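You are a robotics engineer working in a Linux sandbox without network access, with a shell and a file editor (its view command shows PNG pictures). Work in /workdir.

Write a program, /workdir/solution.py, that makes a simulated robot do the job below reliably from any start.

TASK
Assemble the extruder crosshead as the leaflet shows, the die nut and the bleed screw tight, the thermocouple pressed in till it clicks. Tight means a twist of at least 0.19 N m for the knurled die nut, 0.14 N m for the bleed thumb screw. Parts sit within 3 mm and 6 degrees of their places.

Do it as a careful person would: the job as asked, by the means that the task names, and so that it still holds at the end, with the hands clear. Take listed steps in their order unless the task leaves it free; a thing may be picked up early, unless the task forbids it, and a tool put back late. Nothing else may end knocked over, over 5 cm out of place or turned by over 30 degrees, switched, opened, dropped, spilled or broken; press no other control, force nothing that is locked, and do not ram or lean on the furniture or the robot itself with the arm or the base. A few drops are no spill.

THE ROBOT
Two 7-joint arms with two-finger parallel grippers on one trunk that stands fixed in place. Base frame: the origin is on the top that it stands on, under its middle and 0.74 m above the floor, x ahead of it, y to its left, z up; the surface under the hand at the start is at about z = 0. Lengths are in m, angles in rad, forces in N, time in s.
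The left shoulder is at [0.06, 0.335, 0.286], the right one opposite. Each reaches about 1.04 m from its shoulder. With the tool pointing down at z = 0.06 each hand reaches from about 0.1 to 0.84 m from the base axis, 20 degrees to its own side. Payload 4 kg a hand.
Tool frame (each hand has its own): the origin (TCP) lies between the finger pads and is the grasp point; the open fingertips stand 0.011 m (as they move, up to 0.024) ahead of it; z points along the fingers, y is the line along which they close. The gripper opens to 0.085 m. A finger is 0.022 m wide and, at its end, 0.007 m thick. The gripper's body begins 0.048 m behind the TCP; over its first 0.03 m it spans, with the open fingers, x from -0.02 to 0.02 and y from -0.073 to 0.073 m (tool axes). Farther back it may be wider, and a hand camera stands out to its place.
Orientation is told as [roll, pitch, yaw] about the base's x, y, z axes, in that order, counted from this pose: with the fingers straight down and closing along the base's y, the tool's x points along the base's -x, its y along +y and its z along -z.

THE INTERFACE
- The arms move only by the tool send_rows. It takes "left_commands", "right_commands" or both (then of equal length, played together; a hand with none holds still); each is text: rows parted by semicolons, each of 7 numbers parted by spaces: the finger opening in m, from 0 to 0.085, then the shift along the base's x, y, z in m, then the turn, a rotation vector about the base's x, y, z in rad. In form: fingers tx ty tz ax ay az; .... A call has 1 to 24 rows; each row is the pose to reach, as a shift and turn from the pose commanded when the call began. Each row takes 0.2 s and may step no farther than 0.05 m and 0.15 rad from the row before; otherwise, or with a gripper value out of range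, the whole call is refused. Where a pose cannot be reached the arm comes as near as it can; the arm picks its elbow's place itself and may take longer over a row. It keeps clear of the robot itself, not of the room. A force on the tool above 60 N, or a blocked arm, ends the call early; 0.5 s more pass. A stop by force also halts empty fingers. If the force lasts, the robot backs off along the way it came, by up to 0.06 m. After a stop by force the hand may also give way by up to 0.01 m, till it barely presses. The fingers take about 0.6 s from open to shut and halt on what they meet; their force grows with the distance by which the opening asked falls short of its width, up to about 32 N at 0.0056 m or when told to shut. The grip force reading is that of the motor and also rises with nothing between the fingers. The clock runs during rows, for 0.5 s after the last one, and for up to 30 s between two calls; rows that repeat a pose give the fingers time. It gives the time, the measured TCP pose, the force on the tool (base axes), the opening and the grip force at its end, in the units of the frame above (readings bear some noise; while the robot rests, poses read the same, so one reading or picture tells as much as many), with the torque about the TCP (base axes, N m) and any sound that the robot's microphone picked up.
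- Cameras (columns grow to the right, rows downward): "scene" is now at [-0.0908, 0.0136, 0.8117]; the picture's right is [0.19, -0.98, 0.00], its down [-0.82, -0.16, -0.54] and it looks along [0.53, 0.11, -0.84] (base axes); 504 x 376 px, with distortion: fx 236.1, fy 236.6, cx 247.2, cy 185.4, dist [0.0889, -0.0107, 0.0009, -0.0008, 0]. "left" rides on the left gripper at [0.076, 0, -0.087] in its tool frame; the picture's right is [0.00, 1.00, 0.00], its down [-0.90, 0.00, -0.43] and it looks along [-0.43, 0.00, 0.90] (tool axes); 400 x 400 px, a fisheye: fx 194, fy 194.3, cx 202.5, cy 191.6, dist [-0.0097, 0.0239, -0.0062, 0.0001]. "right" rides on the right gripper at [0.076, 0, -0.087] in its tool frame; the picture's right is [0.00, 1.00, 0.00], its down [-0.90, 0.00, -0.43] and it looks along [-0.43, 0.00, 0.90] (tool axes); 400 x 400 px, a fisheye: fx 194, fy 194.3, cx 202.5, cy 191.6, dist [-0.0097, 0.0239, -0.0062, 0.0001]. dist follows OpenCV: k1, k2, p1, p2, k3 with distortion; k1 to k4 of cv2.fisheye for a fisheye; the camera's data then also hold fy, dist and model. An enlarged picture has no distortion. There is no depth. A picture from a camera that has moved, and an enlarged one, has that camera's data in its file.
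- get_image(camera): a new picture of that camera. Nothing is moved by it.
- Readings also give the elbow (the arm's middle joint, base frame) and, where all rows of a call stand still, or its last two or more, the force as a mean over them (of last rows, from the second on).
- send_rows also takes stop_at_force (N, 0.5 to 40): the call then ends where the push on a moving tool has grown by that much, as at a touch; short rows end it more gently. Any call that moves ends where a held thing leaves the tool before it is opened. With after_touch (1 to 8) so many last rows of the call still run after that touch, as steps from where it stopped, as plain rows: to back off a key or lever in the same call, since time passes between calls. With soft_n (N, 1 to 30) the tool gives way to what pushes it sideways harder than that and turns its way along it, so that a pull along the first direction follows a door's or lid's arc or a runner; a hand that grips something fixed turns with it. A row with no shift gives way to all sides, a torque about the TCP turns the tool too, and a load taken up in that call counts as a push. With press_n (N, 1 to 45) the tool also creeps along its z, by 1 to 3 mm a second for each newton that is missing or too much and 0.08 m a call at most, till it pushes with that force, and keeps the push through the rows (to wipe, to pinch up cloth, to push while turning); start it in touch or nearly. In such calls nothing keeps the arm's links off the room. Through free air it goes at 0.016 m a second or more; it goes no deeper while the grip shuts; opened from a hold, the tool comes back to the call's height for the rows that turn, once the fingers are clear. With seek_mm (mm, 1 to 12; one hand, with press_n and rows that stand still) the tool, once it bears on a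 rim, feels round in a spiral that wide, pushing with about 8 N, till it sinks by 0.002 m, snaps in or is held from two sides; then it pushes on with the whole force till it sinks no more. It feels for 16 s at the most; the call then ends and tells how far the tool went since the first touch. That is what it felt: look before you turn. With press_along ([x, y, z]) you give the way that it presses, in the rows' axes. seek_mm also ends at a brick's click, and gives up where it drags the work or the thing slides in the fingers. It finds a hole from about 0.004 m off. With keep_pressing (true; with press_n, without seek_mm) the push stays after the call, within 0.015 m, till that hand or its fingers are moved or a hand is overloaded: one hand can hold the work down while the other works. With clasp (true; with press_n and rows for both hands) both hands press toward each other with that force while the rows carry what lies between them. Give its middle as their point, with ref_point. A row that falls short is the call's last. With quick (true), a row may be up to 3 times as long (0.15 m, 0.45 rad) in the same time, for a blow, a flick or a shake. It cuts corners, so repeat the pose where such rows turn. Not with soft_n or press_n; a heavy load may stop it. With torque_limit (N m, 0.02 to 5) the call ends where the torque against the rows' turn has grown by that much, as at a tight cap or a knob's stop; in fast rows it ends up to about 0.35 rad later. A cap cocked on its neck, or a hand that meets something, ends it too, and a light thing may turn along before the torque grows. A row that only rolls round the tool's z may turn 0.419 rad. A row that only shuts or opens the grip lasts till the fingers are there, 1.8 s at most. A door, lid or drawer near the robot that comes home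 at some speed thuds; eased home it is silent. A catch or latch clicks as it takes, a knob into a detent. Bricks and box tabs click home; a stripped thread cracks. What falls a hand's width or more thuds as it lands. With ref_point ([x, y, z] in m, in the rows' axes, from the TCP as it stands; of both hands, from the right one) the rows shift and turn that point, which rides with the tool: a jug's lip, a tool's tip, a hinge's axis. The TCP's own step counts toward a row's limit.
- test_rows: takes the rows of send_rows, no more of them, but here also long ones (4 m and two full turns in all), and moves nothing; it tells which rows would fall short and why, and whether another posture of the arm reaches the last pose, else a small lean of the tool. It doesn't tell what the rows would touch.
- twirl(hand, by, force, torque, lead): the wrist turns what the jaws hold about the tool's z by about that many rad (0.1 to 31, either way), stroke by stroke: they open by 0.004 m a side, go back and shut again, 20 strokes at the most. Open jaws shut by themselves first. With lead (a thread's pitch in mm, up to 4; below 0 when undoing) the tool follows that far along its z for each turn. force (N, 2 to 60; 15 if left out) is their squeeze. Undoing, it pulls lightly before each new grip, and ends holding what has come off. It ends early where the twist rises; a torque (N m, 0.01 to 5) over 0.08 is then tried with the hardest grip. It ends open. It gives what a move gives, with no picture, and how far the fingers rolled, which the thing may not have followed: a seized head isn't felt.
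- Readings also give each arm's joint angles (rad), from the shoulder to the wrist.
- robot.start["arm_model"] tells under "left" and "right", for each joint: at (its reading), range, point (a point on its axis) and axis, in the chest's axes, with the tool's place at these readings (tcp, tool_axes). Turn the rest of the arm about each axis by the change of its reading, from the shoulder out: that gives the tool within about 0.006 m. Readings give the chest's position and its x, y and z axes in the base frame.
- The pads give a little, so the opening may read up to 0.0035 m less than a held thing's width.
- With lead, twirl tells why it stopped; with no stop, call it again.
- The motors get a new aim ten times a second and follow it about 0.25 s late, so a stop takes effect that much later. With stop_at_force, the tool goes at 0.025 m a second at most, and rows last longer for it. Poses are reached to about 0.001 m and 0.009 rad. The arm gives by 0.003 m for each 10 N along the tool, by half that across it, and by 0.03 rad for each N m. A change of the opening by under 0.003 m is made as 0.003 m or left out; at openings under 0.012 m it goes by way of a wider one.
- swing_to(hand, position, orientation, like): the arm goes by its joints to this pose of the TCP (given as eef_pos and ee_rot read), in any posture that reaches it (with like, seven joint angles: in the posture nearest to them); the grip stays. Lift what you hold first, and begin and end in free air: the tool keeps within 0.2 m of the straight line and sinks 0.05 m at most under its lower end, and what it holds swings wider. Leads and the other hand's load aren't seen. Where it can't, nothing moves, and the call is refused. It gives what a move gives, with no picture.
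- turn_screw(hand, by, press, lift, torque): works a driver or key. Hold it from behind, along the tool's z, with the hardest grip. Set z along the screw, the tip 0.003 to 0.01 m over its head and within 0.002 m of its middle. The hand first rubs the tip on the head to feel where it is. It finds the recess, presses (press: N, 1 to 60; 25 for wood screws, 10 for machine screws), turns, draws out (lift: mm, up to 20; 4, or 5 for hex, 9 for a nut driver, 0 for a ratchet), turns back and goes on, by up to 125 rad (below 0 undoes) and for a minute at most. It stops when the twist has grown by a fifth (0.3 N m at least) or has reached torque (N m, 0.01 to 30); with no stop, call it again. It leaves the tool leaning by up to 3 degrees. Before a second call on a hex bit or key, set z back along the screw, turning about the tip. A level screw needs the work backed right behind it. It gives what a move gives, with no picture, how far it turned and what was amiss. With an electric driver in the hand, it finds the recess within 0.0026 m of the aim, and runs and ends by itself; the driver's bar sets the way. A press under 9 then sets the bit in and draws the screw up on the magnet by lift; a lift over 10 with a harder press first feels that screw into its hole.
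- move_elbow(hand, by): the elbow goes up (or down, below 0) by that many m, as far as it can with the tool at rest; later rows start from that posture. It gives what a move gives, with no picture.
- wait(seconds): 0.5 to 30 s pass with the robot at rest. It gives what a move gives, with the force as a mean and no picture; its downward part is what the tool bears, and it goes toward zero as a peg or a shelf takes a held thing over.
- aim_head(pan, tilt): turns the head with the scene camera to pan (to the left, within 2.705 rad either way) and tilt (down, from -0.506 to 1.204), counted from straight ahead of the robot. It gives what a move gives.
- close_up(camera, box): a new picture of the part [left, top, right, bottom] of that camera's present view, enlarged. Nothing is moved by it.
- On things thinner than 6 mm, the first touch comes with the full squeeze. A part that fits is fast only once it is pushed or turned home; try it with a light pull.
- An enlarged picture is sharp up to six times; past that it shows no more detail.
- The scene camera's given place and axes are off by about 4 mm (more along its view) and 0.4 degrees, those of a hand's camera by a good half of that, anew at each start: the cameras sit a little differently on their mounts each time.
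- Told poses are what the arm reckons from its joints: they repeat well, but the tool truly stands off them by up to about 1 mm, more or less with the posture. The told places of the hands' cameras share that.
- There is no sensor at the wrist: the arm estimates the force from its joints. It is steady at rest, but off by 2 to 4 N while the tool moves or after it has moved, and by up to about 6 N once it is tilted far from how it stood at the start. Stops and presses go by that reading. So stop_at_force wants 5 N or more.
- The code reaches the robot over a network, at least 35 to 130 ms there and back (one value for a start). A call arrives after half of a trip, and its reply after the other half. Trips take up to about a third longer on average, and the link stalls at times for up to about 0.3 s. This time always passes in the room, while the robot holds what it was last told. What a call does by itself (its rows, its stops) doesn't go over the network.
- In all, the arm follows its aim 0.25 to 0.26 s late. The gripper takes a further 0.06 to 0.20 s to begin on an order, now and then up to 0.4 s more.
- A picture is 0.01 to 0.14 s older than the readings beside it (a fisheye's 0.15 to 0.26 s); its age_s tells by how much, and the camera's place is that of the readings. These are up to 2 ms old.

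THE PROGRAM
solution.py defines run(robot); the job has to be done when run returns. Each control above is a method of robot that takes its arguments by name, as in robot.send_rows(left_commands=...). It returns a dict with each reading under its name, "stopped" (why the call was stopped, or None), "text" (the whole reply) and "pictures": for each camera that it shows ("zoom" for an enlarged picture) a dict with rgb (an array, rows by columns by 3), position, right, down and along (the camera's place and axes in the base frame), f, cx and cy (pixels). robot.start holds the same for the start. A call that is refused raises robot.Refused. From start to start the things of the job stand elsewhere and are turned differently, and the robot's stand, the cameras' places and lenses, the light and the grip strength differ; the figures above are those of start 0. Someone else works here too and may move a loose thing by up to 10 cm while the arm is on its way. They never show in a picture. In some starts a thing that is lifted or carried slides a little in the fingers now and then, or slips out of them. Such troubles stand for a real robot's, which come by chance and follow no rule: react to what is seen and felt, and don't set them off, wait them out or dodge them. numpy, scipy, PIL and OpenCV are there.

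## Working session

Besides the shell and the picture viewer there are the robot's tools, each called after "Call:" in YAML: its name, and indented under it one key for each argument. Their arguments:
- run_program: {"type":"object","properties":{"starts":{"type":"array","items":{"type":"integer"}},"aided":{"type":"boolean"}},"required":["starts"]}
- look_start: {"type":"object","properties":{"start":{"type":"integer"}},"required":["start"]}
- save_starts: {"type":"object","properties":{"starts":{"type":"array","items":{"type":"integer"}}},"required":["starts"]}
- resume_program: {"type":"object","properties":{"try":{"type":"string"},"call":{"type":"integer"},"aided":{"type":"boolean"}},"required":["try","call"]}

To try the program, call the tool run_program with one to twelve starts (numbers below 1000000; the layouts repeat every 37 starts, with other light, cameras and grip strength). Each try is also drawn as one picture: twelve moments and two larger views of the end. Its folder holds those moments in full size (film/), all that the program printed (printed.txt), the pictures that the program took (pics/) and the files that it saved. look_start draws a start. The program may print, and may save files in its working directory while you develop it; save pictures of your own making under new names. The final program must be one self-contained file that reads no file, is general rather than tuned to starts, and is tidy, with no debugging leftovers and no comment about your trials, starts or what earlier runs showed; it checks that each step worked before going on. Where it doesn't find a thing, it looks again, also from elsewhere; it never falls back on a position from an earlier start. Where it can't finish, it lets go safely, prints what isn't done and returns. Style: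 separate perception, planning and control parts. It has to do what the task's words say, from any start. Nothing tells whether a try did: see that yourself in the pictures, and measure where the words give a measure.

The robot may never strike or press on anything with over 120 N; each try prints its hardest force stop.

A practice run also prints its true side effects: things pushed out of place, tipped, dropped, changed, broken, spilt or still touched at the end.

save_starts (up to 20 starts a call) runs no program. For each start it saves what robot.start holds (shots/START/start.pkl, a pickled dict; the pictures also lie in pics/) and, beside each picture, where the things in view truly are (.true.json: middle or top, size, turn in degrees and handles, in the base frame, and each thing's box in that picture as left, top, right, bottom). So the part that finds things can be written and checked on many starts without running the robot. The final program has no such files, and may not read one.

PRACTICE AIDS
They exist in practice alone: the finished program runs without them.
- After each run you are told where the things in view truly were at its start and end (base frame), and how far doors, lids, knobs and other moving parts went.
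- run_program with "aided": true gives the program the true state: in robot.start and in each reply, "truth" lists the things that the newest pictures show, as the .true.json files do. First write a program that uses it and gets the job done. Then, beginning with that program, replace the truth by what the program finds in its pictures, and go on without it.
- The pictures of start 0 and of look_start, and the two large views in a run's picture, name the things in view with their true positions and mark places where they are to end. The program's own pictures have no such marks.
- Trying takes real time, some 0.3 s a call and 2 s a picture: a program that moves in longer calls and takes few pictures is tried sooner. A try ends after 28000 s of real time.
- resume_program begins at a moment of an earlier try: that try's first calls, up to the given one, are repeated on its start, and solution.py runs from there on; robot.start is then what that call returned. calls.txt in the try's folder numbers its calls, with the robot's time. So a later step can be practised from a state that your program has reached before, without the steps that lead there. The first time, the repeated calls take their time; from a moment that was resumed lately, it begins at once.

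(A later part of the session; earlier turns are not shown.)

```bash
cd /workdir; ls; ls src dev; wc -l src/*.py
```

```text
__pycache__
dev
pics
runs
shots
solution.py
src
src_v1
src_v2
src_v3
src_v4
src_v5
src_v6
start0
dev:
ana.py
bench0.pkl
build.sh
cal.pkl
d9.py
dv.py
e1.py
e2.py
e3.py
e50.py
e51.py
e52.py
e53.py
e54.py
e55.py
e56.py
ed.py
fake.py
held.pkl
holds.pkl
holds_p.pkl
holds_t.pkl
kin.py
lib0.py
logx.py
m9.pkl
meas.pkl
mont.py
pl.py
replay.py
routes.pkl
routes_idx.pkl
rp.py
strip.py
swings.pkl
t1.py
t10.py
t11.py
t12.py
t13.py
t14.py
t15.py
t2.py
t20.py
t21.py
t22.py
t23.py
t24.py
t25.py
t26.py
t3.py
t30.py
t31.py
t32.py
t33.py
t34.py
t35.py
t36.py
t37.py
t38.py
t39.py
t4.py
t40.py
t41.py
t42.py
t43.py
t44.py
t45.py
t46.py
t47.py
t48.py
t49.py
t5.py
t50.py
t51.py
t52.py
t53.py
t54.py
t55.py
t56.py
t6.py
t60.py
t61.pkl
t61.py
t62.py
t63.py
t64.py
t65.py
t66.py
t67.py
t68.py
t69.py
t7.py
t70.py
t71.py
t72.py
t73.py
t74.py
t75.py
t76.py
t77.py
t78.py
t79.py
t8.py
t80.py
t81.py
t82.py
t83.py
t84.py
t9.py
train.py
tw.py
x1.py
x2.py
xh2.pkl
xviews.pkl

src:
p0_base.py
p1_shapes.py
p1b_models.py
p1c_robot.py
p2_view.py
p3_match.py
p4_scene.py
p5_plan.py
p6_planner.py
p7_control.py
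p8_lookout.py
p9_job.py
   124 src/p0_base.py
   220 src/p1_shapes.py
   177 src/p1b_models.py
   155 src/p1c_robot.py
   168 src/p2_view.py
   188 src/p3_match.py
   304 src/p4_scene.py
   376 src/p5_plan.py
   125 src/p6_planner.py
   444 src/p7_control.py
   117 src/p8_lookout.py
   128 src/p9_job.py
  2526 total
```

```bash
cd /workdir; cat src/p7*.py
```

```text
# ======================================================================================
# Control: the robot's moves and readings
# ======================================================================================

class Rig:
    """The robot's controls, with its latest readings."""

    def __init__(self, robot):
        self.robot, self.readings = robot, dict(robot.start)
        self.lenses = dict(robot.start["pictures"])
        self.arms = {hand: Arm(robot.start["arm_model"][hand], np.array(robot.start["chest position"]))
                     for hand in HANDS}
        self.asked = {hand: WIDEST for hand in HANDS}
        self.mounts = {camera: np.eye(4) for camera in self.lenses}
        self.clicks = 0     # how many have been heard

    def call(self, name, **arguments):
        try:
            reply = getattr(self.robot, name)(**arguments)
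        except self.robot.Refused as refusal:
            raise Refusal(f"{name} was refused: {refusal}") from refusal
        self.readings.update(reply)
        self.clicks += any(line.startswith("heard") and ("snap" in line or "click" in line)
                           for line in reply["text"].splitlines())
        return reply

    @property
    def joints(self):
        return {hand: np.array(self.readings[f"{hand}_joint angles"]) for hand in HANDS}

    def tool(self, hand):
        axes = Rotation.from_euler("xyz", self.readings[f"{hand}_ee_rot"]).as_matrix() @ FINGERS_DOWN
        return frame(self.readings[f"{hand}_eef_pos"], axes)

    def width(self, hand):
        return self.readings[f"{hand}_width"]

    def bodies(self):
        """The robot as it stands."""
        arms = (self.arms[hand].bodies(self.joints[hand], self.width(hand), self.tool(hand)) for hand in HANDS)
        return [TRUNK, *chain(*arms)]

    def send(self, hand, steps, **options):
        """Sends rows, given as shifts and turns, with the opening last asked."""
        rows = "; ".join(" ".join(f"{value:.5f}" for value in (self.asked[hand], *step)) for step in steps)
        return self.call("send_rows", **{f"{hand}_commands": rows}, **options)

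    def move(self, hand, *poses, stride=0.025, rest=0, **options):
        """Takes the tool straight through the poses, then rests for so many rows."""
        path = [self.tool(hand)]
        for pose in poses:
            start, change = path[-1], change_between(path[-1], pose)
            count = int(max(np.linalg.norm(change[:3]) / stride, np.linalg.norm(change[3:]) / 0.13)) + 1
            path += [changed(start, change * (k + 1) / count) for k in range(count)]
        path += path[-1:] * rest
        for k in range(0, len(path) - 1, 24):
            reply = self.send(hand, [change_between(path[k], pose) for pose in path[k + 1:k + 25]], **options)
            if reply["stopped"]:
                break
        return reply

    def glide(self, hand, *poses, near=8 * MM, **options):
        """A move through free air, which has to end near its aim."""
        stopped = self.move(hand, *poses, **options)["stopped"]
        if stopped:
            raise Trouble(f"the {hand} hand was stopped: {stopped}")
        if not alike(self.tool(hand), poses[-1], near, 10 * near):
            raise Trouble(f"the {hand} hand fell short of its aim")

    def stay(self, hand, rows, **options):
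        return self.send(hand, np.zeros((rows, 6)), **options)

    def fingers(self, hand, opening):
        self.asked[hand] = opening
        self.stay(hand, 2)

    def twirl(self, hand, **arguments):
        reply = self.call("twirl", hand=hand, **arguments)
        self.asked[hand] = min(self.width(hand), WIDEST)
        return reply

    def swing(self, hand, joints):
        """Takes the arm straight through its joints to a posture; whether the robot agreed to."""
        pose = self.arms[hand].tool_pose(joints)
        angles = Rotation.from_matrix(pose[:3, :3] @ FINGERS_DOWN).as_euler("xyz")
        try:
            reply = self.call("swing_to", hand=hand, position=pose[:3, 3].tolist(), orientation=angles.tolist(),
                              like=joints.tolist())
        except Refusal:
            return False
        if reply["stopped"]:
            raise Trouble(f"the {hand} arm was stopped on its way: {reply['stopped']}")
        return True

    def camera(self, name):
        """A view with that camera's lens and its present place, but no fresh picture."""
        view = View(self.lenses[name], self.mounts[name], self.bodies())
        if name in HANDS:
            view.pose = self.tool(name) @ HAND_CAMERA @ self.mounts[name]
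        return view

    def aim_head(self, target):
        """Turns the head toward a point, and gives its whole view."""
        x, y, z = target - self.camera("scene").eye
        self.call("aim_head", pan=float(np.arctan2(y, x)), tilt=float(min(np.arctan2(-z, np.hypot(x, y)), 1.2)))
        self.call("wait", seconds=0.5)
        self.lenses["scene"] = self.call("get_image", camera="scene")["pictures"]["scene"]
        return self.camera("scene")

    def close_up(self, name, target, span):
        """An enlarged picture that is about `span` wide at the target."""
        camera = self.camera(name)
        half = np.clip(span / camera.pixel_size(target) / 2, camera.size[0] / 12, camera.size[0] / 3)
        half = half * camera.size / camera.size[0]
        middle = np.clip(camera.project(target), half, camera.size - half)
        box = np.r_[middle - half, middle + half].round().astype(int).tolist()
        return View(self.call("close_up", camera=name, box=box)["pictures"]["zoom"], self.mounts[name], camera.robot)


class Pilot:
    """Takes the arms from place to place along planned routes."""

    def __init__(self, rig, planner):
        self.rig, self.planner = rig, planner
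        self.at_work = HANDS[0]     # the hand that was last sent somewhere

    def travel(self, hand, goal, load=()):
        """Brings an arm into a posture; `load` are points of what it holds, in the tool frame."""
        rig, arm = self.rig, self.rig.arms[hand]
        points = np.vstack([hand_points(round(rig.width(hand) / MM)), *load])
        lowest = placed(rig.tool(hand), points)[:, 2].min()
        if lowest < TALLEST:
            rig.glide(hand, shifted(rig.tool(hand), (TALLEST + 0.03 - lowest) * EZ))
        for _ in range(4):
            start = rig.joints[hand]
            if np.abs(goal - start).max() < 0.3 and alike(arm.tool_pose(goal), arm.tool_pose(start), 0.025, 0.05):
                return
            route = self.planner.space(hand, rig.joints[other(hand)]).route(start, goal, points)
            if not route:
                self.planner.dead_ends[hand] += [start, goal]
                raise Trouble(f"the {hand} arm has no clear way")
            for posture in (piece for a, b in zip([start, *route], route) for piece in arm.strides(a, b)):
                if not self.swing(hand, posture):
                    break
        raise Trouble(f"the {hand} arm does not take the posture planned for it")

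    def swing(self, hand, posture):
        """Takes an arm straight through its joints; whether it came near the posture. A swing that the
        robot refuses is halved, and a short one is driven in rows."""
        rig, start = self.rig, self.rig.joints[hand]
        if not rig.swing(hand, posture):
            if np.abs(posture - start).max() > 0.35:
                return self.swing(hand, (start + posture) / 2) and self.swing(hand, posture)
            rig.glide(hand, *map(rig.arms[hand].tool_pose, ((start + posture) / 2, posture)), near=0.02)
        return np.abs(posture - rig.joints[hand]).max() < 0.3

    def park(self, *hands):
        for hand in hands:
            self.travel(hand, self.planner.parked(hand, self.rig.joints))

    def go_to(self, hand, posture, tool, opening, load=()):
        """Brings a hand to rest at a tool pose and opening, with the other arm out of the way."""
        self.park(other(hand))
        self.at_work = hand
        self.travel(hand, posture, load)
        self.rig.asked[hand] = opening
        self.rig.glide(hand, tool, rest=3)

    @contextmanager
    def down_at(self, hand, stop):
        """However the work at a stop ends, the hand goes back up as high as its hover."""
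        try:
            yield
        except Trouble:
            self.planner.shunned.append(stop.tool)
            raise
        finally:
            self.rise(hand, stop)

    def rise(self, hand, stop):
        for _ in range(3):
            tool = self.rig.tool(hand)
            height = (stop.hover - tool)[:3, 3] @ stop.way
            steps = (shifted(tool, share * height * stop.way) for share in (0.05, 0.15, 1))
            if not self.rig.move(hand, *steps, rest=2)["stopped"]:
                return
        raise Trouble(f"the {hand} hand does not come up freely")


# ======================================================================================
# Control: handling the parts
# ======================================================================================

OVER_HEAD = 22 * MM * EZ    # from the grip on a screw or nut to where the pads are clear of it


@dataclass(eq=False)
class Hold:
    """A part in a hand."""
    hand: str
    kind: Kind
    grip: Grip

    def part(self, tool):
        return Part(self.kind.shape, tool @ inverse(self.grip.pose), self.kind, quality=1.0)


class Handler:
    """Takes parts up, sets them down, and fits and fastens them, by sight and by touch."""

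    def __init__(self, rig, pilot, planner, scene):
        self.rig, self.pilot, self.planner, self.scene, self.hold = rig, pilot, planner, scene, None

    def take(self, part, leg):
        """Grips a loose part and lifts it to the hover."""
        rig, hand, grip = self.rig, leg.hand, leg.grip
        part, pick = self.approach(part, leg)
        with self.pilot.down_at(hand, pick):
            rig.glide(hand, shifted(pick.tool, 0.045 * pick.way), rest=2)
            tool = grip.tool_at(self.pinpoint(hand, part), pick.tool)
            rig.move(hand, shifted(tool, 0.035 * pick.way), tool, stop_at_force=10)
            if not alike(tool, rig.tool(hand), 2.5 * MM, 0.1):
                raise Trouble(f"the fingers met something on their way to the {part.kind.name}")
            rig.fingers(hand, 0)
            width = rig.width(hand)
            if not (3 * MM if grip.rough else grip.width - 2.5 * MM) < width < grip.width + 2.5 * MM:
                self.scene.disown(part)
                rig.fingers(hand, grip.opening(TAKING_GAP) * MM)
                raise Trouble(f"the fingers shut to {width / MM:.1f} mm on the {part.kind.name}")
            self.scene.loose.remove(part)
            self.hold = Hold(hand, part.kind, grip)

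    def approach(self, part, leg):
        """Brings the open hand over a part; gives the part as it is seen from there, and the stop for it."""
        rig, hand, opening = self.rig, leg.hand, leg.grip.opening(TAKING_GAP) * MM
        self.pilot.go_to(hand, leg.pick.joints, leg.pick.hover, opening)
        part = self.scene.sighted(rig.close_up(hand, part.middle, 0.3), part)
        station = replace(self.planner.at_part(part, rig.joints), leeway=MM)
        picks = station.handiest(hand, leg.grip, rig.joints[hand], 4)
        if not picks:
            raise Trouble(f"the {part.kind.name} lies otherwise than it seemed from afar")
        self.pilot.go_to(hand, picks[0].joints, picks[0].hover, opening)
        return part, picks[0]

    def pinpoint(self, hand, part):
        """A part as it is measured from just over it; it has to be where it was thought to be."""
        found, support = self.scene.measure(self.rig.close_up(hand, part.middle, 0.04 + 2 * part.shape.radius), part)
        if support < 0.3:
            self.scene.disown(part)
            raise Trouble(f"the {part.kind.name} is not where it was thought to be")
        if not found.resembles(part, 5 * MM):
            self.scene.exchange(part, found)
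            raise Trouble(f"the {part.kind.name} lies otherwise than it seemed")
        return found

    def holding(self):
        """Whether the part that was taken is still between the fingers."""
        if self.hold and self.rig.width(self.hold.hand) < 2 * MM:
            self.hold = None
        return bool(self.hold)

    def regard(self):
        """Measures how the held part sits in the fingers; gives the view and the part."""
        rig, hold = self.rig, self.hold
        if not self.holding():
            raise Trouble("the part has slipped out of the fingers")
        tool = rig.tool(hold.hand)
        part = hold.part(tool)
        view = rig.close_up(hold.hand, (part.middle + part.pose[:3, 3]) / 2, 0.1 + 1.5 * part.shape.radius)
        part, support = measure_held(view, part, tool, hold.grip.width, self.scene.fixed())
        if support < 0.25:
            raise Trouble(f"the {hold.kind.name} does not sit in the fingers as it was taken")
        hold.grip = Grip(inverse(part.pose) @ tool, hold.grip.width)
        return view, part

    def carry_to(self, station):
        """Brings the held part to the hover of a station, and gives the stop there."""
        hand, kind, grip = self.hold.hand, self.hold.kind, self.hold.grip
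        stops = replace(station, leeway=3 * MM).handiest(hand, grip, self.rig.joints[hand])
        if not stops:
            raise Trouble(f"the {kind.name} cannot be put down as it sits in the fingers")
        self.pilot.go_to(hand, stops[0].joints, stops[0].hover, 0, local(grip.pose, kind.shape.skin(6 * MM)))
        return stops[0]

    def release(self):
        self.rig.fingers(self.hold.hand, self.hold.grip.opening(LEAVING_GAP) * MM)
        self.hold = None

    def set_down(self, station):
        """Leaves the held part at a rest on the bench."""
        rig, hold = self.rig, self.hold
        stop = self.carry_to(station)
        if not hold.grip.rough:
            with suppress(Trouble):
                self.regard()
                if not alike(hold.grip.tool_at(station.part, stop.tool), stop.tool, 0.02, 0.1):
                    stop = self.carry_to(station)
        if not self.holding():
            raise Trouble(f"the {hold.kind.name} has slipped out of the fingers")
        with self.pilot.down_at(hold.hand, stop):
            tool = hold.grip.tool_at(station.part, stop.tool)
            if not alike(tool, stop.tool, 0.02, 0.1):
                tool = stop.tool
            rig.glide(hold.hand, shifted(tool, 0.04 * stop.way))
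            rig.move(hold.hand, shifted(tool, 5 * MM * stop.way), shifted(tool, -8 * MM * EZ), stop_at_force=6)
            part = hold.part(rig.tool(hold.hand))
            astray = (part.middle - station.part.middle) * (1, 1, 0)
            self.scene.loose.append(part.moved(shifted(station.part.pose, astray)))
            self.release()

    def put_aside(self):
        """Sets down whatever is still held, on any free place."""
        if self.holding():
            rests = self.planner.at_rests(self.hold.kind, self.planner.spaces(self.rig.joints))
            for rest in sorted(rests, key=lambda rest: rest.leaning(self.hold.grip).min()):
                with suppress(Trouble):
                    self.set_down(rest)
                if not self.holding():
                    return
            self.let_go()

    def let_go(self):
        """Lowers the held part onto whatever is under it, and leaves it there."""
        rig, hold, tool = self.rig, self.hold, self.rig.tool(self.hold.hand)
        rig.move(hold.hand, shifted(tool, -tool[2, 3] * EZ), stop_at_force=6)
        if hold.part(rig.tool(hold.hand)).lowest < TALLEST:
            self.release()
        rig.glide(hold.hand, tool)
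        if self.holding():
            raise Trouble(f"the {hold.kind.name} cannot be put down")

    def insert(self, seat, station):
        """Leaves the held part in its seat."""
        for _ in range(3):
            stop = self.carry_to(station)
            with self.pilot.down_at(self.hold.hand, stop):
                home = self.lower(seat, stop)
                if home is not None:
                    self.feel_home(seat, home)
                    return self.release()
        raise Trouble(f"the {seat.kind.name} keeps shifting in the fingers")

    def aim(self, seat):
        """The tool's pose that has the held part at home, as both look from here."""
        view, part = self.regard()
        crosshead = measure_crosshead(view, self.scene.crosshead, [part, *self.scene.fitted.values()])
        return self.hold.grip.tool_at(seat.part(crosshead), self.rig.tool(self.hold.hand))

    def lower(self, seat, stop):
        """Lowers the held part till it bears. Gives the tool's pose that has it at home, or None
        if it has shifted too far in the fingers for this stop."""
        for ups, rest in (((seat.clear + 7,), 2), ((seat.clear + 5, -6), 0)):
            home = self.aim(seat)
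            if not alike(home, stop.tool, 8 * MM, 0.07):
                return None
            self.rig.move(self.hold.hand, *(shifted(home, up * MM * EZ) for up in ups), rest=rest, stop_at_force=8)
        return home

    def feel_home(self, seat, home):
        """Checks that the lowered part has gone in. One that bears on a rim is pushed a little harder,
        and then feels round for its hole."""
        rig, hand = self.rig, self.hold.hand

        def stands_high(height):
            if not self.holding():
                raise Trouble("the part has slipped out of the fingers")
            return (rig.tool(hand) - home)[2, 3] > height * MM

        if stands_high(seat.thread + 2.5):
            rig.move(hand, shifted(home, -6 * MM * EZ), stop_at_force=14)
        if stands_high(seat.thread + 2.5):
            rig.stay(hand, 3, press_n=10, seek_mm=4, press_along=[0, 0, -1])
        if stands_high((seat.thread + seat.mouth) / 2 + 1):
            raise Trouble(f"the {seat.kind.name} does not go in")

    def seated(self, hand, seat):
        """The part at a seat, and its height over home, as a hand's camera shows them."""
        view = self.rig.close_up(hand, seat.part(self.scene.crosshead).middle + 0.01 * EZ, 0.15)
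        part, height = self.scene.seated(view, seat)
        if not part:
            raise Trouble(f"the {seat.kind.name} is not to be seen at its seat")
        return part, height

    def click_in(self, seat):
        """Pushes on a part with shut fingers; whether it clicked."""
        rig, grip, before = self.rig, pushing_grip(seat.kind), self.rig.clicks
        hand, stop, _ = self.planner.from_above(self.scene.fitted[seat], grip, rig.joints)
        self.pilot.go_to(hand, stop.joints, stop.hover, 0)
        tool = grip.tool_at(upright(self.seated(hand, seat)[0]), stop.tool)
        with self.pilot.down_at(hand, stop):
            rig.glide(hand, shifted(tool, 8 * MM * EZ))
            rig.move(hand, shifted(tool, -10 * MM * EZ), stop_at_force=8)
            for force in (seat.push, 1.4 * seat.push, 1.8 * seat.push):
                if rig.clicks == before:
                    rig.stay(hand, 8, press_n=force)
        return rig.clicks > before

    def screw_in(self, seat):
        """Turns a part down its thread for as long as the arm's posture allows; whether it is tight."""
        rig, grip, heights, stalls = self.rig, turning_grip(seat.kind), [], 0
        hand, stop, stroke = self.planner.from_above(self.scene.fitted[seat], grip, rig.joints, STROKES)
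        self.pilot.go_to(hand, stop.joints, stop.hover, grip.opening(TAKING_GAP) * MM)
        space = self.planner.space(hand, rig.joints[other(hand)], self.scene.fitted[seat])
        four_turns = round(4 * np.pi / stroke)
        with self.pilot.down_at(hand, stop):
            rig.glide(hand, shifted(stop.tool, OVER_HEAD), rest=2)
            while True:
                part, height = self.seated(hand, seat)
                heights.append(height)
                tool = grip.tool_at(upright(part), stop.tool)
                if stalls > 1 and height < 2.5 * MM:
                    return True
                if stalls > 1 or (len(heights) > four_turns and heights[-1 - four_turns] - height < MM):
                    self.unscrew(hand, seat, tool, height, stroke)
                    raise Trouble(f"the {seat.kind.name} stays {height / MM:.1f} mm above its seat")
                if not space.rolls(rig.joints[hand], shifted(tool, OVER_HEAD), stroke, 8 * MM)[0]:
                    return False
                rolled, stalled = self.turn_once(hand, seat, tool, stroke)
                stalls = stalled * (1 + stalls * (rolled < 0.3))

    def turn_once(self, hand, seat, tool, stroke):
        """One stroke of the wrist, from over a part and back there; how far it rolled, and whether it
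        stalled. A stroke below zero undoes the part."""
        rig, wound = self.rig, tool @ frame(axes=turn(EZ, -stroke))
        rig.glide(hand, shifted(wound, OVER_HEAD))
        rig.move(hand, wound, stop_at_force=10)
        if not alike(wound, rig.tool(hand), 4 * MM, 0.1):
            raise Trouble(f"the fingers met something on their way to the {seat.kind.name}")
        twist, lead = (seat.twist, seat.lead) if stroke > 0 else (1.5 * seat.twist, -seat.lead)
        reply = rig.twirl(hand, by=float(2 * stroke), force=15, torque=twist, lead=lead)
        if stroke < 0:
            rig.fingers(hand, turning_grip(seat.kind).opening(TAKING_GAP) * MM)
        rig.glide(hand, shifted(rig.tool(hand), OVER_HEAD), shifted(tool, OVER_HEAD), rest=1)
        return reply["fingers rolled"], "twist" in (reply["stopped"] or "")

    def unscrew(self, hand, seat, tool, height, stroke):
        """Backs a part off its thread, and counts it as loose again."""
        left = max(seat.thread - height / MM, 0)
        for risen in np.arange(0, left + seat.lead, seat.lead * stroke / np.pi):
            self.turn_once(hand, seat, shifted(tool, min(risen, left) * MM * EZ), -stroke)
        self.scene.loose.append(self.seated(hand, seat)[0])
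        del self.scene.fitted[seat]
```

```bash
cd /workdir; cat src/p9*.py
```

```text
# ======================================================================================
# The job: the leaflet's steps
# ======================================================================================

ATTEMPTS = 16


class Job:
    """Does the steps in their order, each until it is seen, heard or felt to be done."""

    def __init__(self, rig, scene):
        self.rig, self.scene = rig, scene
        self.planner = Planner(rig.arms, scene)
        self.pilot = Pilot(rig, self.planner)
        self.lookout = Lookout(rig, self.pilot, self.planner, scene)
        self.handler = Handler(rig, self.pilot, self.planner, scene)

    def prepare(self):
        for _ in range(3):
            try:
                self.lookout.begin()
                return self.lookout.survey()
            except Trouble as trouble:
                print(f"Looking over the bench: {trouble}.")
        raise Trouble("the bench could not be measured")

    def complete(self, seat):
        self.planner.shunned.clear()
        self.planner.dead_ends.clear()
        patience = ATTEMPTS
        while patience > 0:
            patience -= 1
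            try:
                if seat not in self.scene.fitted:
                    self.advance(seat)
                if seat in self.scene.fitted and self.fasten(seat):
                    return
            except Trouble as trouble:
                print(f"Fitting the {seat.kind.name}: {trouble}.")
                patience -= 4 * isinstance(trouble, Lost)
                with suppress(Trouble):
                    self.recover(seat)
        raise Trouble(f"the {seat.kind.name} could not be fitted")

    def advance(self, seat):
        """Takes a part one leg of the way to its seat."""
        self.handler.put_aside()
        part, leg = self.next_leg(seat)
        self.handler.take(part, leg)
        if not leg.grip.rough:
            self.handler.regard()
        if leg.target.enclosed:
            self.handler.insert(seat, leg.target)
            self.confirm(seat)
        else:
            self.handler.set_down(leg.target)

    def next_leg(self, seat):
        """A part to take next and its leg: toward the seat, or else to where there is more room."""
        parts = self.lookout.find(seat.kind)
        if not parts:
            raise Lost("it is nowhere to be seen")
        parts.sort(key=lambda part: level_distance(part.middle, self.scene.crosshead.middle))
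        for part in parts:
            if leg := self.planner.leg(part, seat, self.rig.joints):
                return part, leg
        for part in parts:
            if clearing := self.planner.clearing(part, seat, self.rig.joints):
                return clearing
        for part in parts:
            self.scene.loose.remove(part)
        self.lookout.look_at(parts[0].middle)
        raise Trouble("no way was found to grip it where it seems to lie")

    def confirm(self, seat, least=0.4):
        """Counts a part as fitted if it is seen at its seat; else it is loose again, or lost."""
        hand, target, astray = self.pilot.at_work, seat.part(self.scene.crosshead).middle + 0.01 * EZ, []
        self.scene.fitted.pop(seat, None)
        for view in chain([self.rig.close_up(hand, target, 0.15)], self.lookout.views_round(hand, target, 0.2, 0.15)):
            part, height = self.scene.seated(view, seat, least)
            if height < (seat.thread + 2) * MM:
                self.scene.fitted[seat] = part
                return
            astray += [part] * bool(part)
        self.scene.loose += astray[1:2]
        raise Trouble("it does not sit in its place")

    def fasten(self, seat):
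        """Does what a fitted part still needs; whether it is fast."""
        if seat.twist:
            return self.handler.screw_in(seat)
        return not seat.push or self.rig.clicks or self.handler.click_in(seat)

    def recover(self, seat):
        """Empties the hand, and looks for a part that went astray: at its seat and under the hand."""
        under = self.rig.tool(self.pilot.at_work)[:3, 3] * (1, 1, 0) + 0.02 * EZ
        self.handler.put_aside()
        at_seat = level_distance(under, seat.part(self.scene.crosshead).middle) < 0.04
        if seat in self.scene.fitted or (at_seat and seat.kind in self.scene.missing()):
            with suppress(Trouble):
                self.confirm(seat, 0.4 if seat in self.scene.fitted else 0.62)
        if seat.kind in self.scene.missing():
            self.lookout.look_at(under)

    def leave(self):
        """Lets go of what is held and takes the hands clear."""
        with suppress(Trouble):
            self.handler.put_aside()
        for hand in (self.pilot.at_work, other(self.pilot.at_work)):
            with suppress(Trouble):
                self.pilot.park(hand)


def run(robot):
    rig, job, steps = Rig(robot), None, list(SEATS)
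    try:
        job = Job(rig, find_bench(rig))
        job.prepare()
        while steps:
            job.complete(steps[0])
            steps.pop(0)
    except Trouble as trouble:
        print(f"Stopped: {trouble}. Not done: {', '.join(seat.kind.name for seat in steps)}.")
    finally:
        if job:
            job.leave()
```

```bash
cd /workdir; cat src/p4*.py
```

```text
# ======================================================================================
# Perception: the scene as it is known
# ======================================================================================

GRAZING = 0.42  # the sine of the flattest sight line along which parts are told apart


def plainly_shows(view, points):
    """Whether points lie well inside a picture, and are seen steeply enough from above."""
    return view.shows(view.project(points), 12) & (unit(points - view.eye)[..., 2] < -GRAZING)


def calibrate(crosshead, views):
    """The crosshead and the mounts of the hands' cameras that best explain how it appears in lists of
    views by hand. Each arm may stand a little off its readings."""
    middle, sights = frame(0.05 * EZ), []
    for hand, view in ((hand, view) for hand in views for view in views[hand]):
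        rough = settle(view, crosshead, [], 4, 2.5 * MM, 0.03).body
        body, support = fit_body(view, rough, [], (5 * MM,) * 3 + (0.006, 0.006, 0.015), (4, 3, 2, 1, 0.5))
        sights += [(hand, view.told, inverse(view.told) @ body.pose @ middle)] * int(support > 0.5)
    if len(sights) < 2:
        raise Trouble("the crosshead does not look as expected")
    spread = np.array([0.05, 0.05, 0.1] + 2 * (3 * [2.2 * MM] + 3 * [0.003] + 3 * [0.8 * MM]))
    sureness = np.array([0.3 * MM, 0.3 * MM, 0.6 * MM, 0.004, 0.004, 0.002])

    def unpack(x):
        x = x * spread
        return nudged(crosshead.pose, np.r_[x[:2], 0, 0, 0, x[2]]), dict(zip(HANDS, x[3:].reshape(2, 9)))

    def misfits(x):
        pose, errors = unpack(x)
        cameras = (shifted(nudged(told, errors[hand][:6]), errors[hand][6:]) for hand, told, _ in sights)
        changes = [change_between(sight[2], inverse(camera) @ pose @ middle) for sight, camera in zip(sights, cameras)]
        return np.r_[(changes / sureness).ravel(), x]

    pose, errors = unpack(least_squares(misfits, np.zeros(len(spread)), loss="soft_l1").x)
    return crosshead.moved(pose), {hand: nudged(np.eye(4), errors[hand][:6]) for hand in HANDS}


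def head_mount(view, bodies):
    """The mount of the head's camera, from one view of the crosshead and the rack."""
    shift = settle(view, bodies[0], [], 0, 2 * MM, 0.03).body.middle - bodies[0].middle
    x, _ = fit_edges(lambda x: [(view, nudged(view.told, x), body) for body in bodies], [4 * MM] * 3 + [0.007] * 3,
                     reaches=(4, 3, 2, 1), start=np.r_[-shift @ view.told[:3, :3], 0, 0, 0])
    return nudged(np.eye(4), x)


class Scene:
    """The bench with all that has been found on it, and the cells of it that were seen."""

    def __init__(self, crosshead):
        self.crosshead, self.leaflet, self.loose, self.fitted = crosshead, None, [], {}
        self.mistaken = []  # the parts that were not there when a hand came for them
        self.cells = ground(np.arange(-0.61, 0.62, 0.02), np.arange(-0.32, 0.47, 0.02), 0).reshape(-1, 3)
        self.seen, self.levels = np.zeros(len(self.cells), bool), LOW_LEVELS

    @property
    def rack(self):
        return Body(RACK, self.crosshead.pose @ RACK_PLACE)

    @property
    def wall(self):
        return Body(WALL, self.crosshead.pose)

    def fixed(self):
        return [self.crosshead, self.rack, *self.fitted.values()]

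    def things(self, without=None):
        return [body for body in (*self.fixed(), *self.loose) if body is not without]

    def bulky(self):
        return [self.wall, self.leaflet or Body(LEAFLET_ZONE, self.crosshead.pose)]

    def screens(self, without=None):
        return [*self.things(without), *self.bulky()]

    def places(self):
        return placed(self.crosshead.pose, self.cells)

    def remoteness(self):
        """How far each cell is from the crosshead, counted in half widths of the bench's working area."""
        return np.hypot(self.cells[:, 0] / 0.5, self.cells[:, 1] / 0.28)

    def inset(self, points):
        """How far inside the bench's edge each point lies."""
        return (MAT.half - np.abs(local(self.crosshead.pose @ MAT.pose, points)))[..., :2].min(-1)

    def sunk(self, part, bodies=None):
        """How deep a part reaches into some bodies, by default the fixed ones."""
        return -Obstacles(bodies or self.fixed()).distance(part.skin(4 * MM), 0.01).min()

    def clashes(self, part):
        """Whether a part takes up the place of a known one."""
        return any(np.linalg.norm(known.middle - part.middle) < 0.01 or self.sunk(part, [known]) > 3 * MM
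                   for known in self.loose if level_distance(known.middle, part.middle) < 0.09)

    def supports(self, part, slack):
        """Whether there is something to bear a part, or a hole to stand in, within some distance."""
        if part.lowest < part.floor - MM:
            holes = placed(self.rack.pose, np.array(RACK_HOLES) * MM)
            return min(level_distance(hole, part.middle) for hole in holes) < slack + 6 * MM
        under = np.array([(*part.middle[:2], part.floor - MM)])
        return not part.floor or Obstacles([self.crosshead, self.rack]).distance(under, slack)[0] < slack

    def barred(self):
        """Bodies that fill the spaces where no loose part gets to."""
        return [self.wall, *([Body(BEHIND_LEAFLET, self.leaflet.pose)] if self.leaflet else [])]

    def plausible(self, part, robot):
        """Whether a part could rest where it is, given the robot's bodies."""
        if sum(part.resembles(mistake, 0.015) for mistake in self.mistaken) > 1:
            return False
        solid = [] if part.lowest < part.floor - MM else self.fixed()
        return self.supports(part, 3 * MM) and self.sunk(part, [*solid, *robot, *self.barred()]) < 7 * MM

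    def found(self, kind):
        """The loose parts that are the likeliest to be of a kind."""
        parts = sorted((part for part in self.loose if part.kind is kind), key=lambda part: -part.quality)
        return parts[:kind.count - [seat.kind for seat in self.fitted].count(kind)]

    def surplus(self, kind):
        """How many more parts of a kind seem to be there than the job has."""
        return [thing.kind for thing in (*self.loose, *self.fitted)].count(kind) - kind.count

    def missing(self):
        return [kind for kind in KINDS if self.surplus(kind) < 0]

    def forget_doubtful(self):
        """Forgets the parts among which one must be mistaken."""
        self.loose = [part for part in self.loose if self.surplus(part.kind) <= 0]

    def disown(self, part):
        """Forgets a part that proved not to be there; after the second time it is not believed in again."""
        self.loose.remove(part)
        self.mistaken.append(part)

    def exchange(self, old, new):
        self.loose = [new if part is old else part for part in self.loose]
        return new

    def update(self, view):
        """Checks the known parts against an enlarged picture, and adds those that it newly shows."""
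        renamed = []
        for part in [part for part in self.loose if plainly_shows(view, part.middle)]:
            match = refined(view, part, self.screens(part), 0, 8 * MM)
            if match.in_sight > 0.7 and match.quality < min(0.25, part.quality / 3):
                self.loose.remove(part)
            elif match.in_sight > 0.8 and view.pixel_size(part.middle) < 0.7 * part.grain:
                self.loose.remove(part)
                renamed.append(match.body)
        self.add_parts(view)
        self.loose += [part for part in renamed if not self.clashes(part)]
        self.seen |= self.clear_in(view)

    def add_parts(self, view):
        """Looks for a part in each blob that nothing known explains."""
        sight = view.pose[:3, 2]
        rays = view.rays(max(1.0, 1.5 * MM / view.pixel_size(view.eye - sight * view.eye[2] / min(sight[2], -0.3))))
        points = view.eye - rays * view.eye[2] / np.minimum(rays[..., 2:], -0.05)
        patch = Patch(view, view.eye + 0.02 * rays, self.screens())
        strange = (patch.plain < 2) & patch.open & (self.inset(points) > 0.02) & (rays[..., 2] < -GRAZING)
        strange &= view.eye[2] + patch.depths * rays[..., 2] < (np.max(self.levels) + 2) * MM
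        for _ in range(30):
            depth = cv2.distanceTransform(np.pad(np.uint8(strange), 1), cv2.DIST_L2, 3)[1:-1, 1:-1]
            seed = np.unravel_index(depth.argmax(), depth.shape)
            if depth[seed] < 2.5:
                return
            part = self.part_on(view, rays[seed])
            explained = part and widened(looks_of(part, view.eye, rays)[1] >= 0, 2)
            if part:
                self.loose.append(part)
            if not (part and (explained & strange).any()):
                blobs = cv2.connectedComponents(np.uint8(strange))[1]
                explained = (blobs == blobs[seed]) & (np.linalg.norm(points - points[seed], axis=2) < 0.05)
            strange &= ~explained

    def matches_on(self, view, ray, kinds, screens):
        """The parts of some kinds that could lie on a sight line, the best match first."""
        levels = [[part for part in hypotheses(view.eye, ray, kinds, *np.array(level) * MM)
                   if self.supports(part, 0.02)] for level in self.levels]
        return identify(view, levels, screens, lambda part: self.plausible(part, view.robot))

    def part_on(self, view, ray):
        """The part that lies on a sight line, if there is one; a kind that is missing is the likelier."""
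        matches = self.matches_on(view, ray, KINDS, self.screens())
        matches.sort(key=lambda match: -match.score * (1 if self.surplus(match.body.kind) < 0 else 0.75))
        for match in matches[:2]:
            least = 0.35 if self.surplus(match.body.kind) < 0 else 0.6
            if match.quality > least and match.score > 100 and match.in_sight > 0.6 and not self.clashes(match.body):
                return replace(match.body, grain=view.pixel_size(match.body.middle), quality=match.quality)
        return None

    def clear_in(self, view):
        """For each cell, whether a part on it would stand clear in a view."""
        spots = self.places()[:, None] + np.array([0.002, 0.03, 0.065])[:, None] * EZ
        clear = plainly_shows(view, spots).all(1)
        for body, level in product((*view.robot, *self.bulky(), self.crosshead), range(3)):
            spot = spots[clear, level]
            clear[clear] = ~body.hides(view.eye + 1.15 * (spot - view.eye) if body.shape.printed else spot, view.eye)
        return clear

    def measure(self, view, part):
        """A loose part fitted to its edges in a close view, and the share of them that was found.
        It counts as lying in another rest if that suits its colours and shows more of its edges."""
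        others = self.things(part)
        same = refined(view, part, others, 12, 8 * MM)
        rivals = [match.body for match in self.matches_on(view, unit(part.middle - view.eye), [part.kind], others)
                  if match.score > 0.65 * same.score and angle_between(match.body.axis, part.axis) > 0.3]
        fits = [measure_resting(view, guess, others) for guess in (part, same.body, *rivals)]
        merits = [evidence(view, fit[0], others) * (1.1 if k < 2 else 1) for k, fit in enumerate(fits)]
        found, support = fits[np.argmax(merits)]
        found = replace(found, grain=min(part.grain, view.pixel_size(part.middle)), quality=part.quality)
        if self.sunk(found, others) < -2 * MM:
            return found, support
        leaning = fit_body(view, found, others, (3 * MM,) * 3 + (0.25,) * 3, (3, 3, 2, 2, 1.5, 1, 1, 0.5, 0.3))
        return leaning if leaning[1] > support + 0.12 else (found, support)

    def sighted(self, view, part):
        """A loose part as it is found again, and measured, in a hand's view of its surroundings."""
        self.update(view)
        found = min((found for found in self.loose if found.kind is part.kind), default=None,
                    key=lambda found: level_distance(found.middle, part.middle))
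        if not found or level_distance(found.middle, part.middle) > 0.04:
            raise Trouble(f"the {part.kind.name} is no longer where it was")
        measured, support = self.measure(view, found)
        return self.exchange(found, measured if support > 0.3 else found)

    def seated(self, view, seat, least=0.35):
        """The part at a seat and its height over home, if a close view shows at least this share of its edges."""
        others = [part for place, part in self.fitted.items() if place is not seat]
        crosshead = measure_crosshead(view, self.crosshead, [seat.part(self.crosshead), *others])
        home = seat.part(crosshead)
        part, support = measure_seated(view, home, [crosshead, *others], (seat.clear + 3) * MM)
        return (part, (part.pose - home.pose)[2, 3]) if support > least else (None, np.inf)


def measure_resting(view, part, screens):
    """A part that stands or lies freely, fitted to its edges, and the share of them that was found."""
    sway = 0.003 if abs(part.axis[2]) > 0.999 else 0.03
    return fit_body(view, part, screens, (3 * MM, 3 * MM, 0.5 * MM, sway, sway, 0.1))


def likeliest(view, body, screens, poses, reluctance=0):
    """A body at whichever of some nearby poses suits a view's edges best; with some reluctance, those
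    that are farther off count for less."""
    agreement = Outline(view, body, screens, 0).agreement(poses, 0.6 * MM)
    distances = np.linalg.norm((poses - body.pose)[:, :3, 3], axis=1)
    return body.moved(poses[(agreement - reluctance * agreement.max() * distances).argmax()])


def slides(axes, reach):
    """A grid of shifts along two axes."""
    return np.array(list(product(np.arange(-reach, reach, 0.7 * MM), repeat=2))) @ axes.T


def measure_held(view, part, tool, width, screens):
    """A held part fitted to its edges, and the share of them that was found. It counts as having slid
    between the pads, or a heavy one as having turned there, only if that fits clearly better.
    Edges next to the pads are too dark to use."""
    screens = [*screens, Body(hand_shape(round(width / MM) - 4), tool)]

    def fitted(guess, play, sway):
        spread = (play, 0.7 * MM, play, 0.03, sway, 0.015)
        return fit_body(view, guess, screens, spread, about=frame(guess.middle, tool[:3, :3]))

    def slid(guess, sway):
        poses = shifted(guess.pose, slides(tool[:3, [0, 2]], 14 * MM))
        return fitted(likeliest(view, guess, screens, poses, 6), 3 * MM, sway)

    kept, moved = fitted(part, 0.5 * MM, 0.004), slid(part, 0.004)
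    best = moved if moved[1] > kept[1] + 0.08 + 20 * np.linalg.norm(moved[0].middle - part.middle) else kept
    if best[1] > 0.6 or part.kind.weight < 1.5:
        return best
    pads = placed(tool, (tip_reach(width) - 6 * MM) * EZ)
    turns = (turned(part.pose, turn(tool[:3, 1], angle), pads) for angle in np.radians(range(-60, 61, 6)))
    hung = max((slid(part.moved(pose), 0.06) for pose in turns), key=lambda fit: evidence(view, fit[0], screens))
    return hung if hung[1] > 0.67 and evidence(view, hung[0], screens) > 2 * evidence(view, best[0], screens) else best


def measure_crosshead(view, crosshead, screens):
    """The crosshead as it appears from one posture of the arm, whose readings are a little off."""
    guess = likeliest(view, crosshead, screens, shifted(crosshead.pose, slides(view.pose[:3, :2], 7 * MM)), 15)
    return fit_body(view, guess, screens, (MM, MM, MM, 0.002, 0.002, 0.004), (2, 1, 0.5))[0]


def measure_seated(view, part, screens, highest):
    """A part fitted to its edges anywhere between its seat and some height over it, and the share of
    them that was found. It counts as standing high, or cocked, only if that fits clearly better."""
    rises = np.arange(0, highest, 0.7 * MM)[:, None] * EZ

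    def fitted(poses, play, sway):
        guess = likeliest(view, part, screens, poses)
        return fit_body(view, guess, screens, (play, play, 2 * MM, sway, sway, 0.01), (1.5, 1, 0.5, 0.3), guess.pose)

    home, high = (fitted(shifted(part.pose, shifts), 0.4 * MM, 0.015) for shifts in (rises[:1], rises))
    best = high if high[1] > home[1] + 0.05 else home
    if best[1] > 0.65:
        return best
    tilts = (turn((np.cos(way), np.sin(way), 0), angle) @ part.pose[:3, :3]
             for way in np.radians(range(0, 360, 20)) for angle in (0.12, 0.18, 0.24, 0.3))
    cocked = fitted(np.concatenate([frame(part.pose[:3, 3] + rises[::2], axes) for axes in tilts]), 1.5 * MM, 0.05)
    return cocked if cocked[1] > max(best[1] + 0.2, 0.6) else best
```

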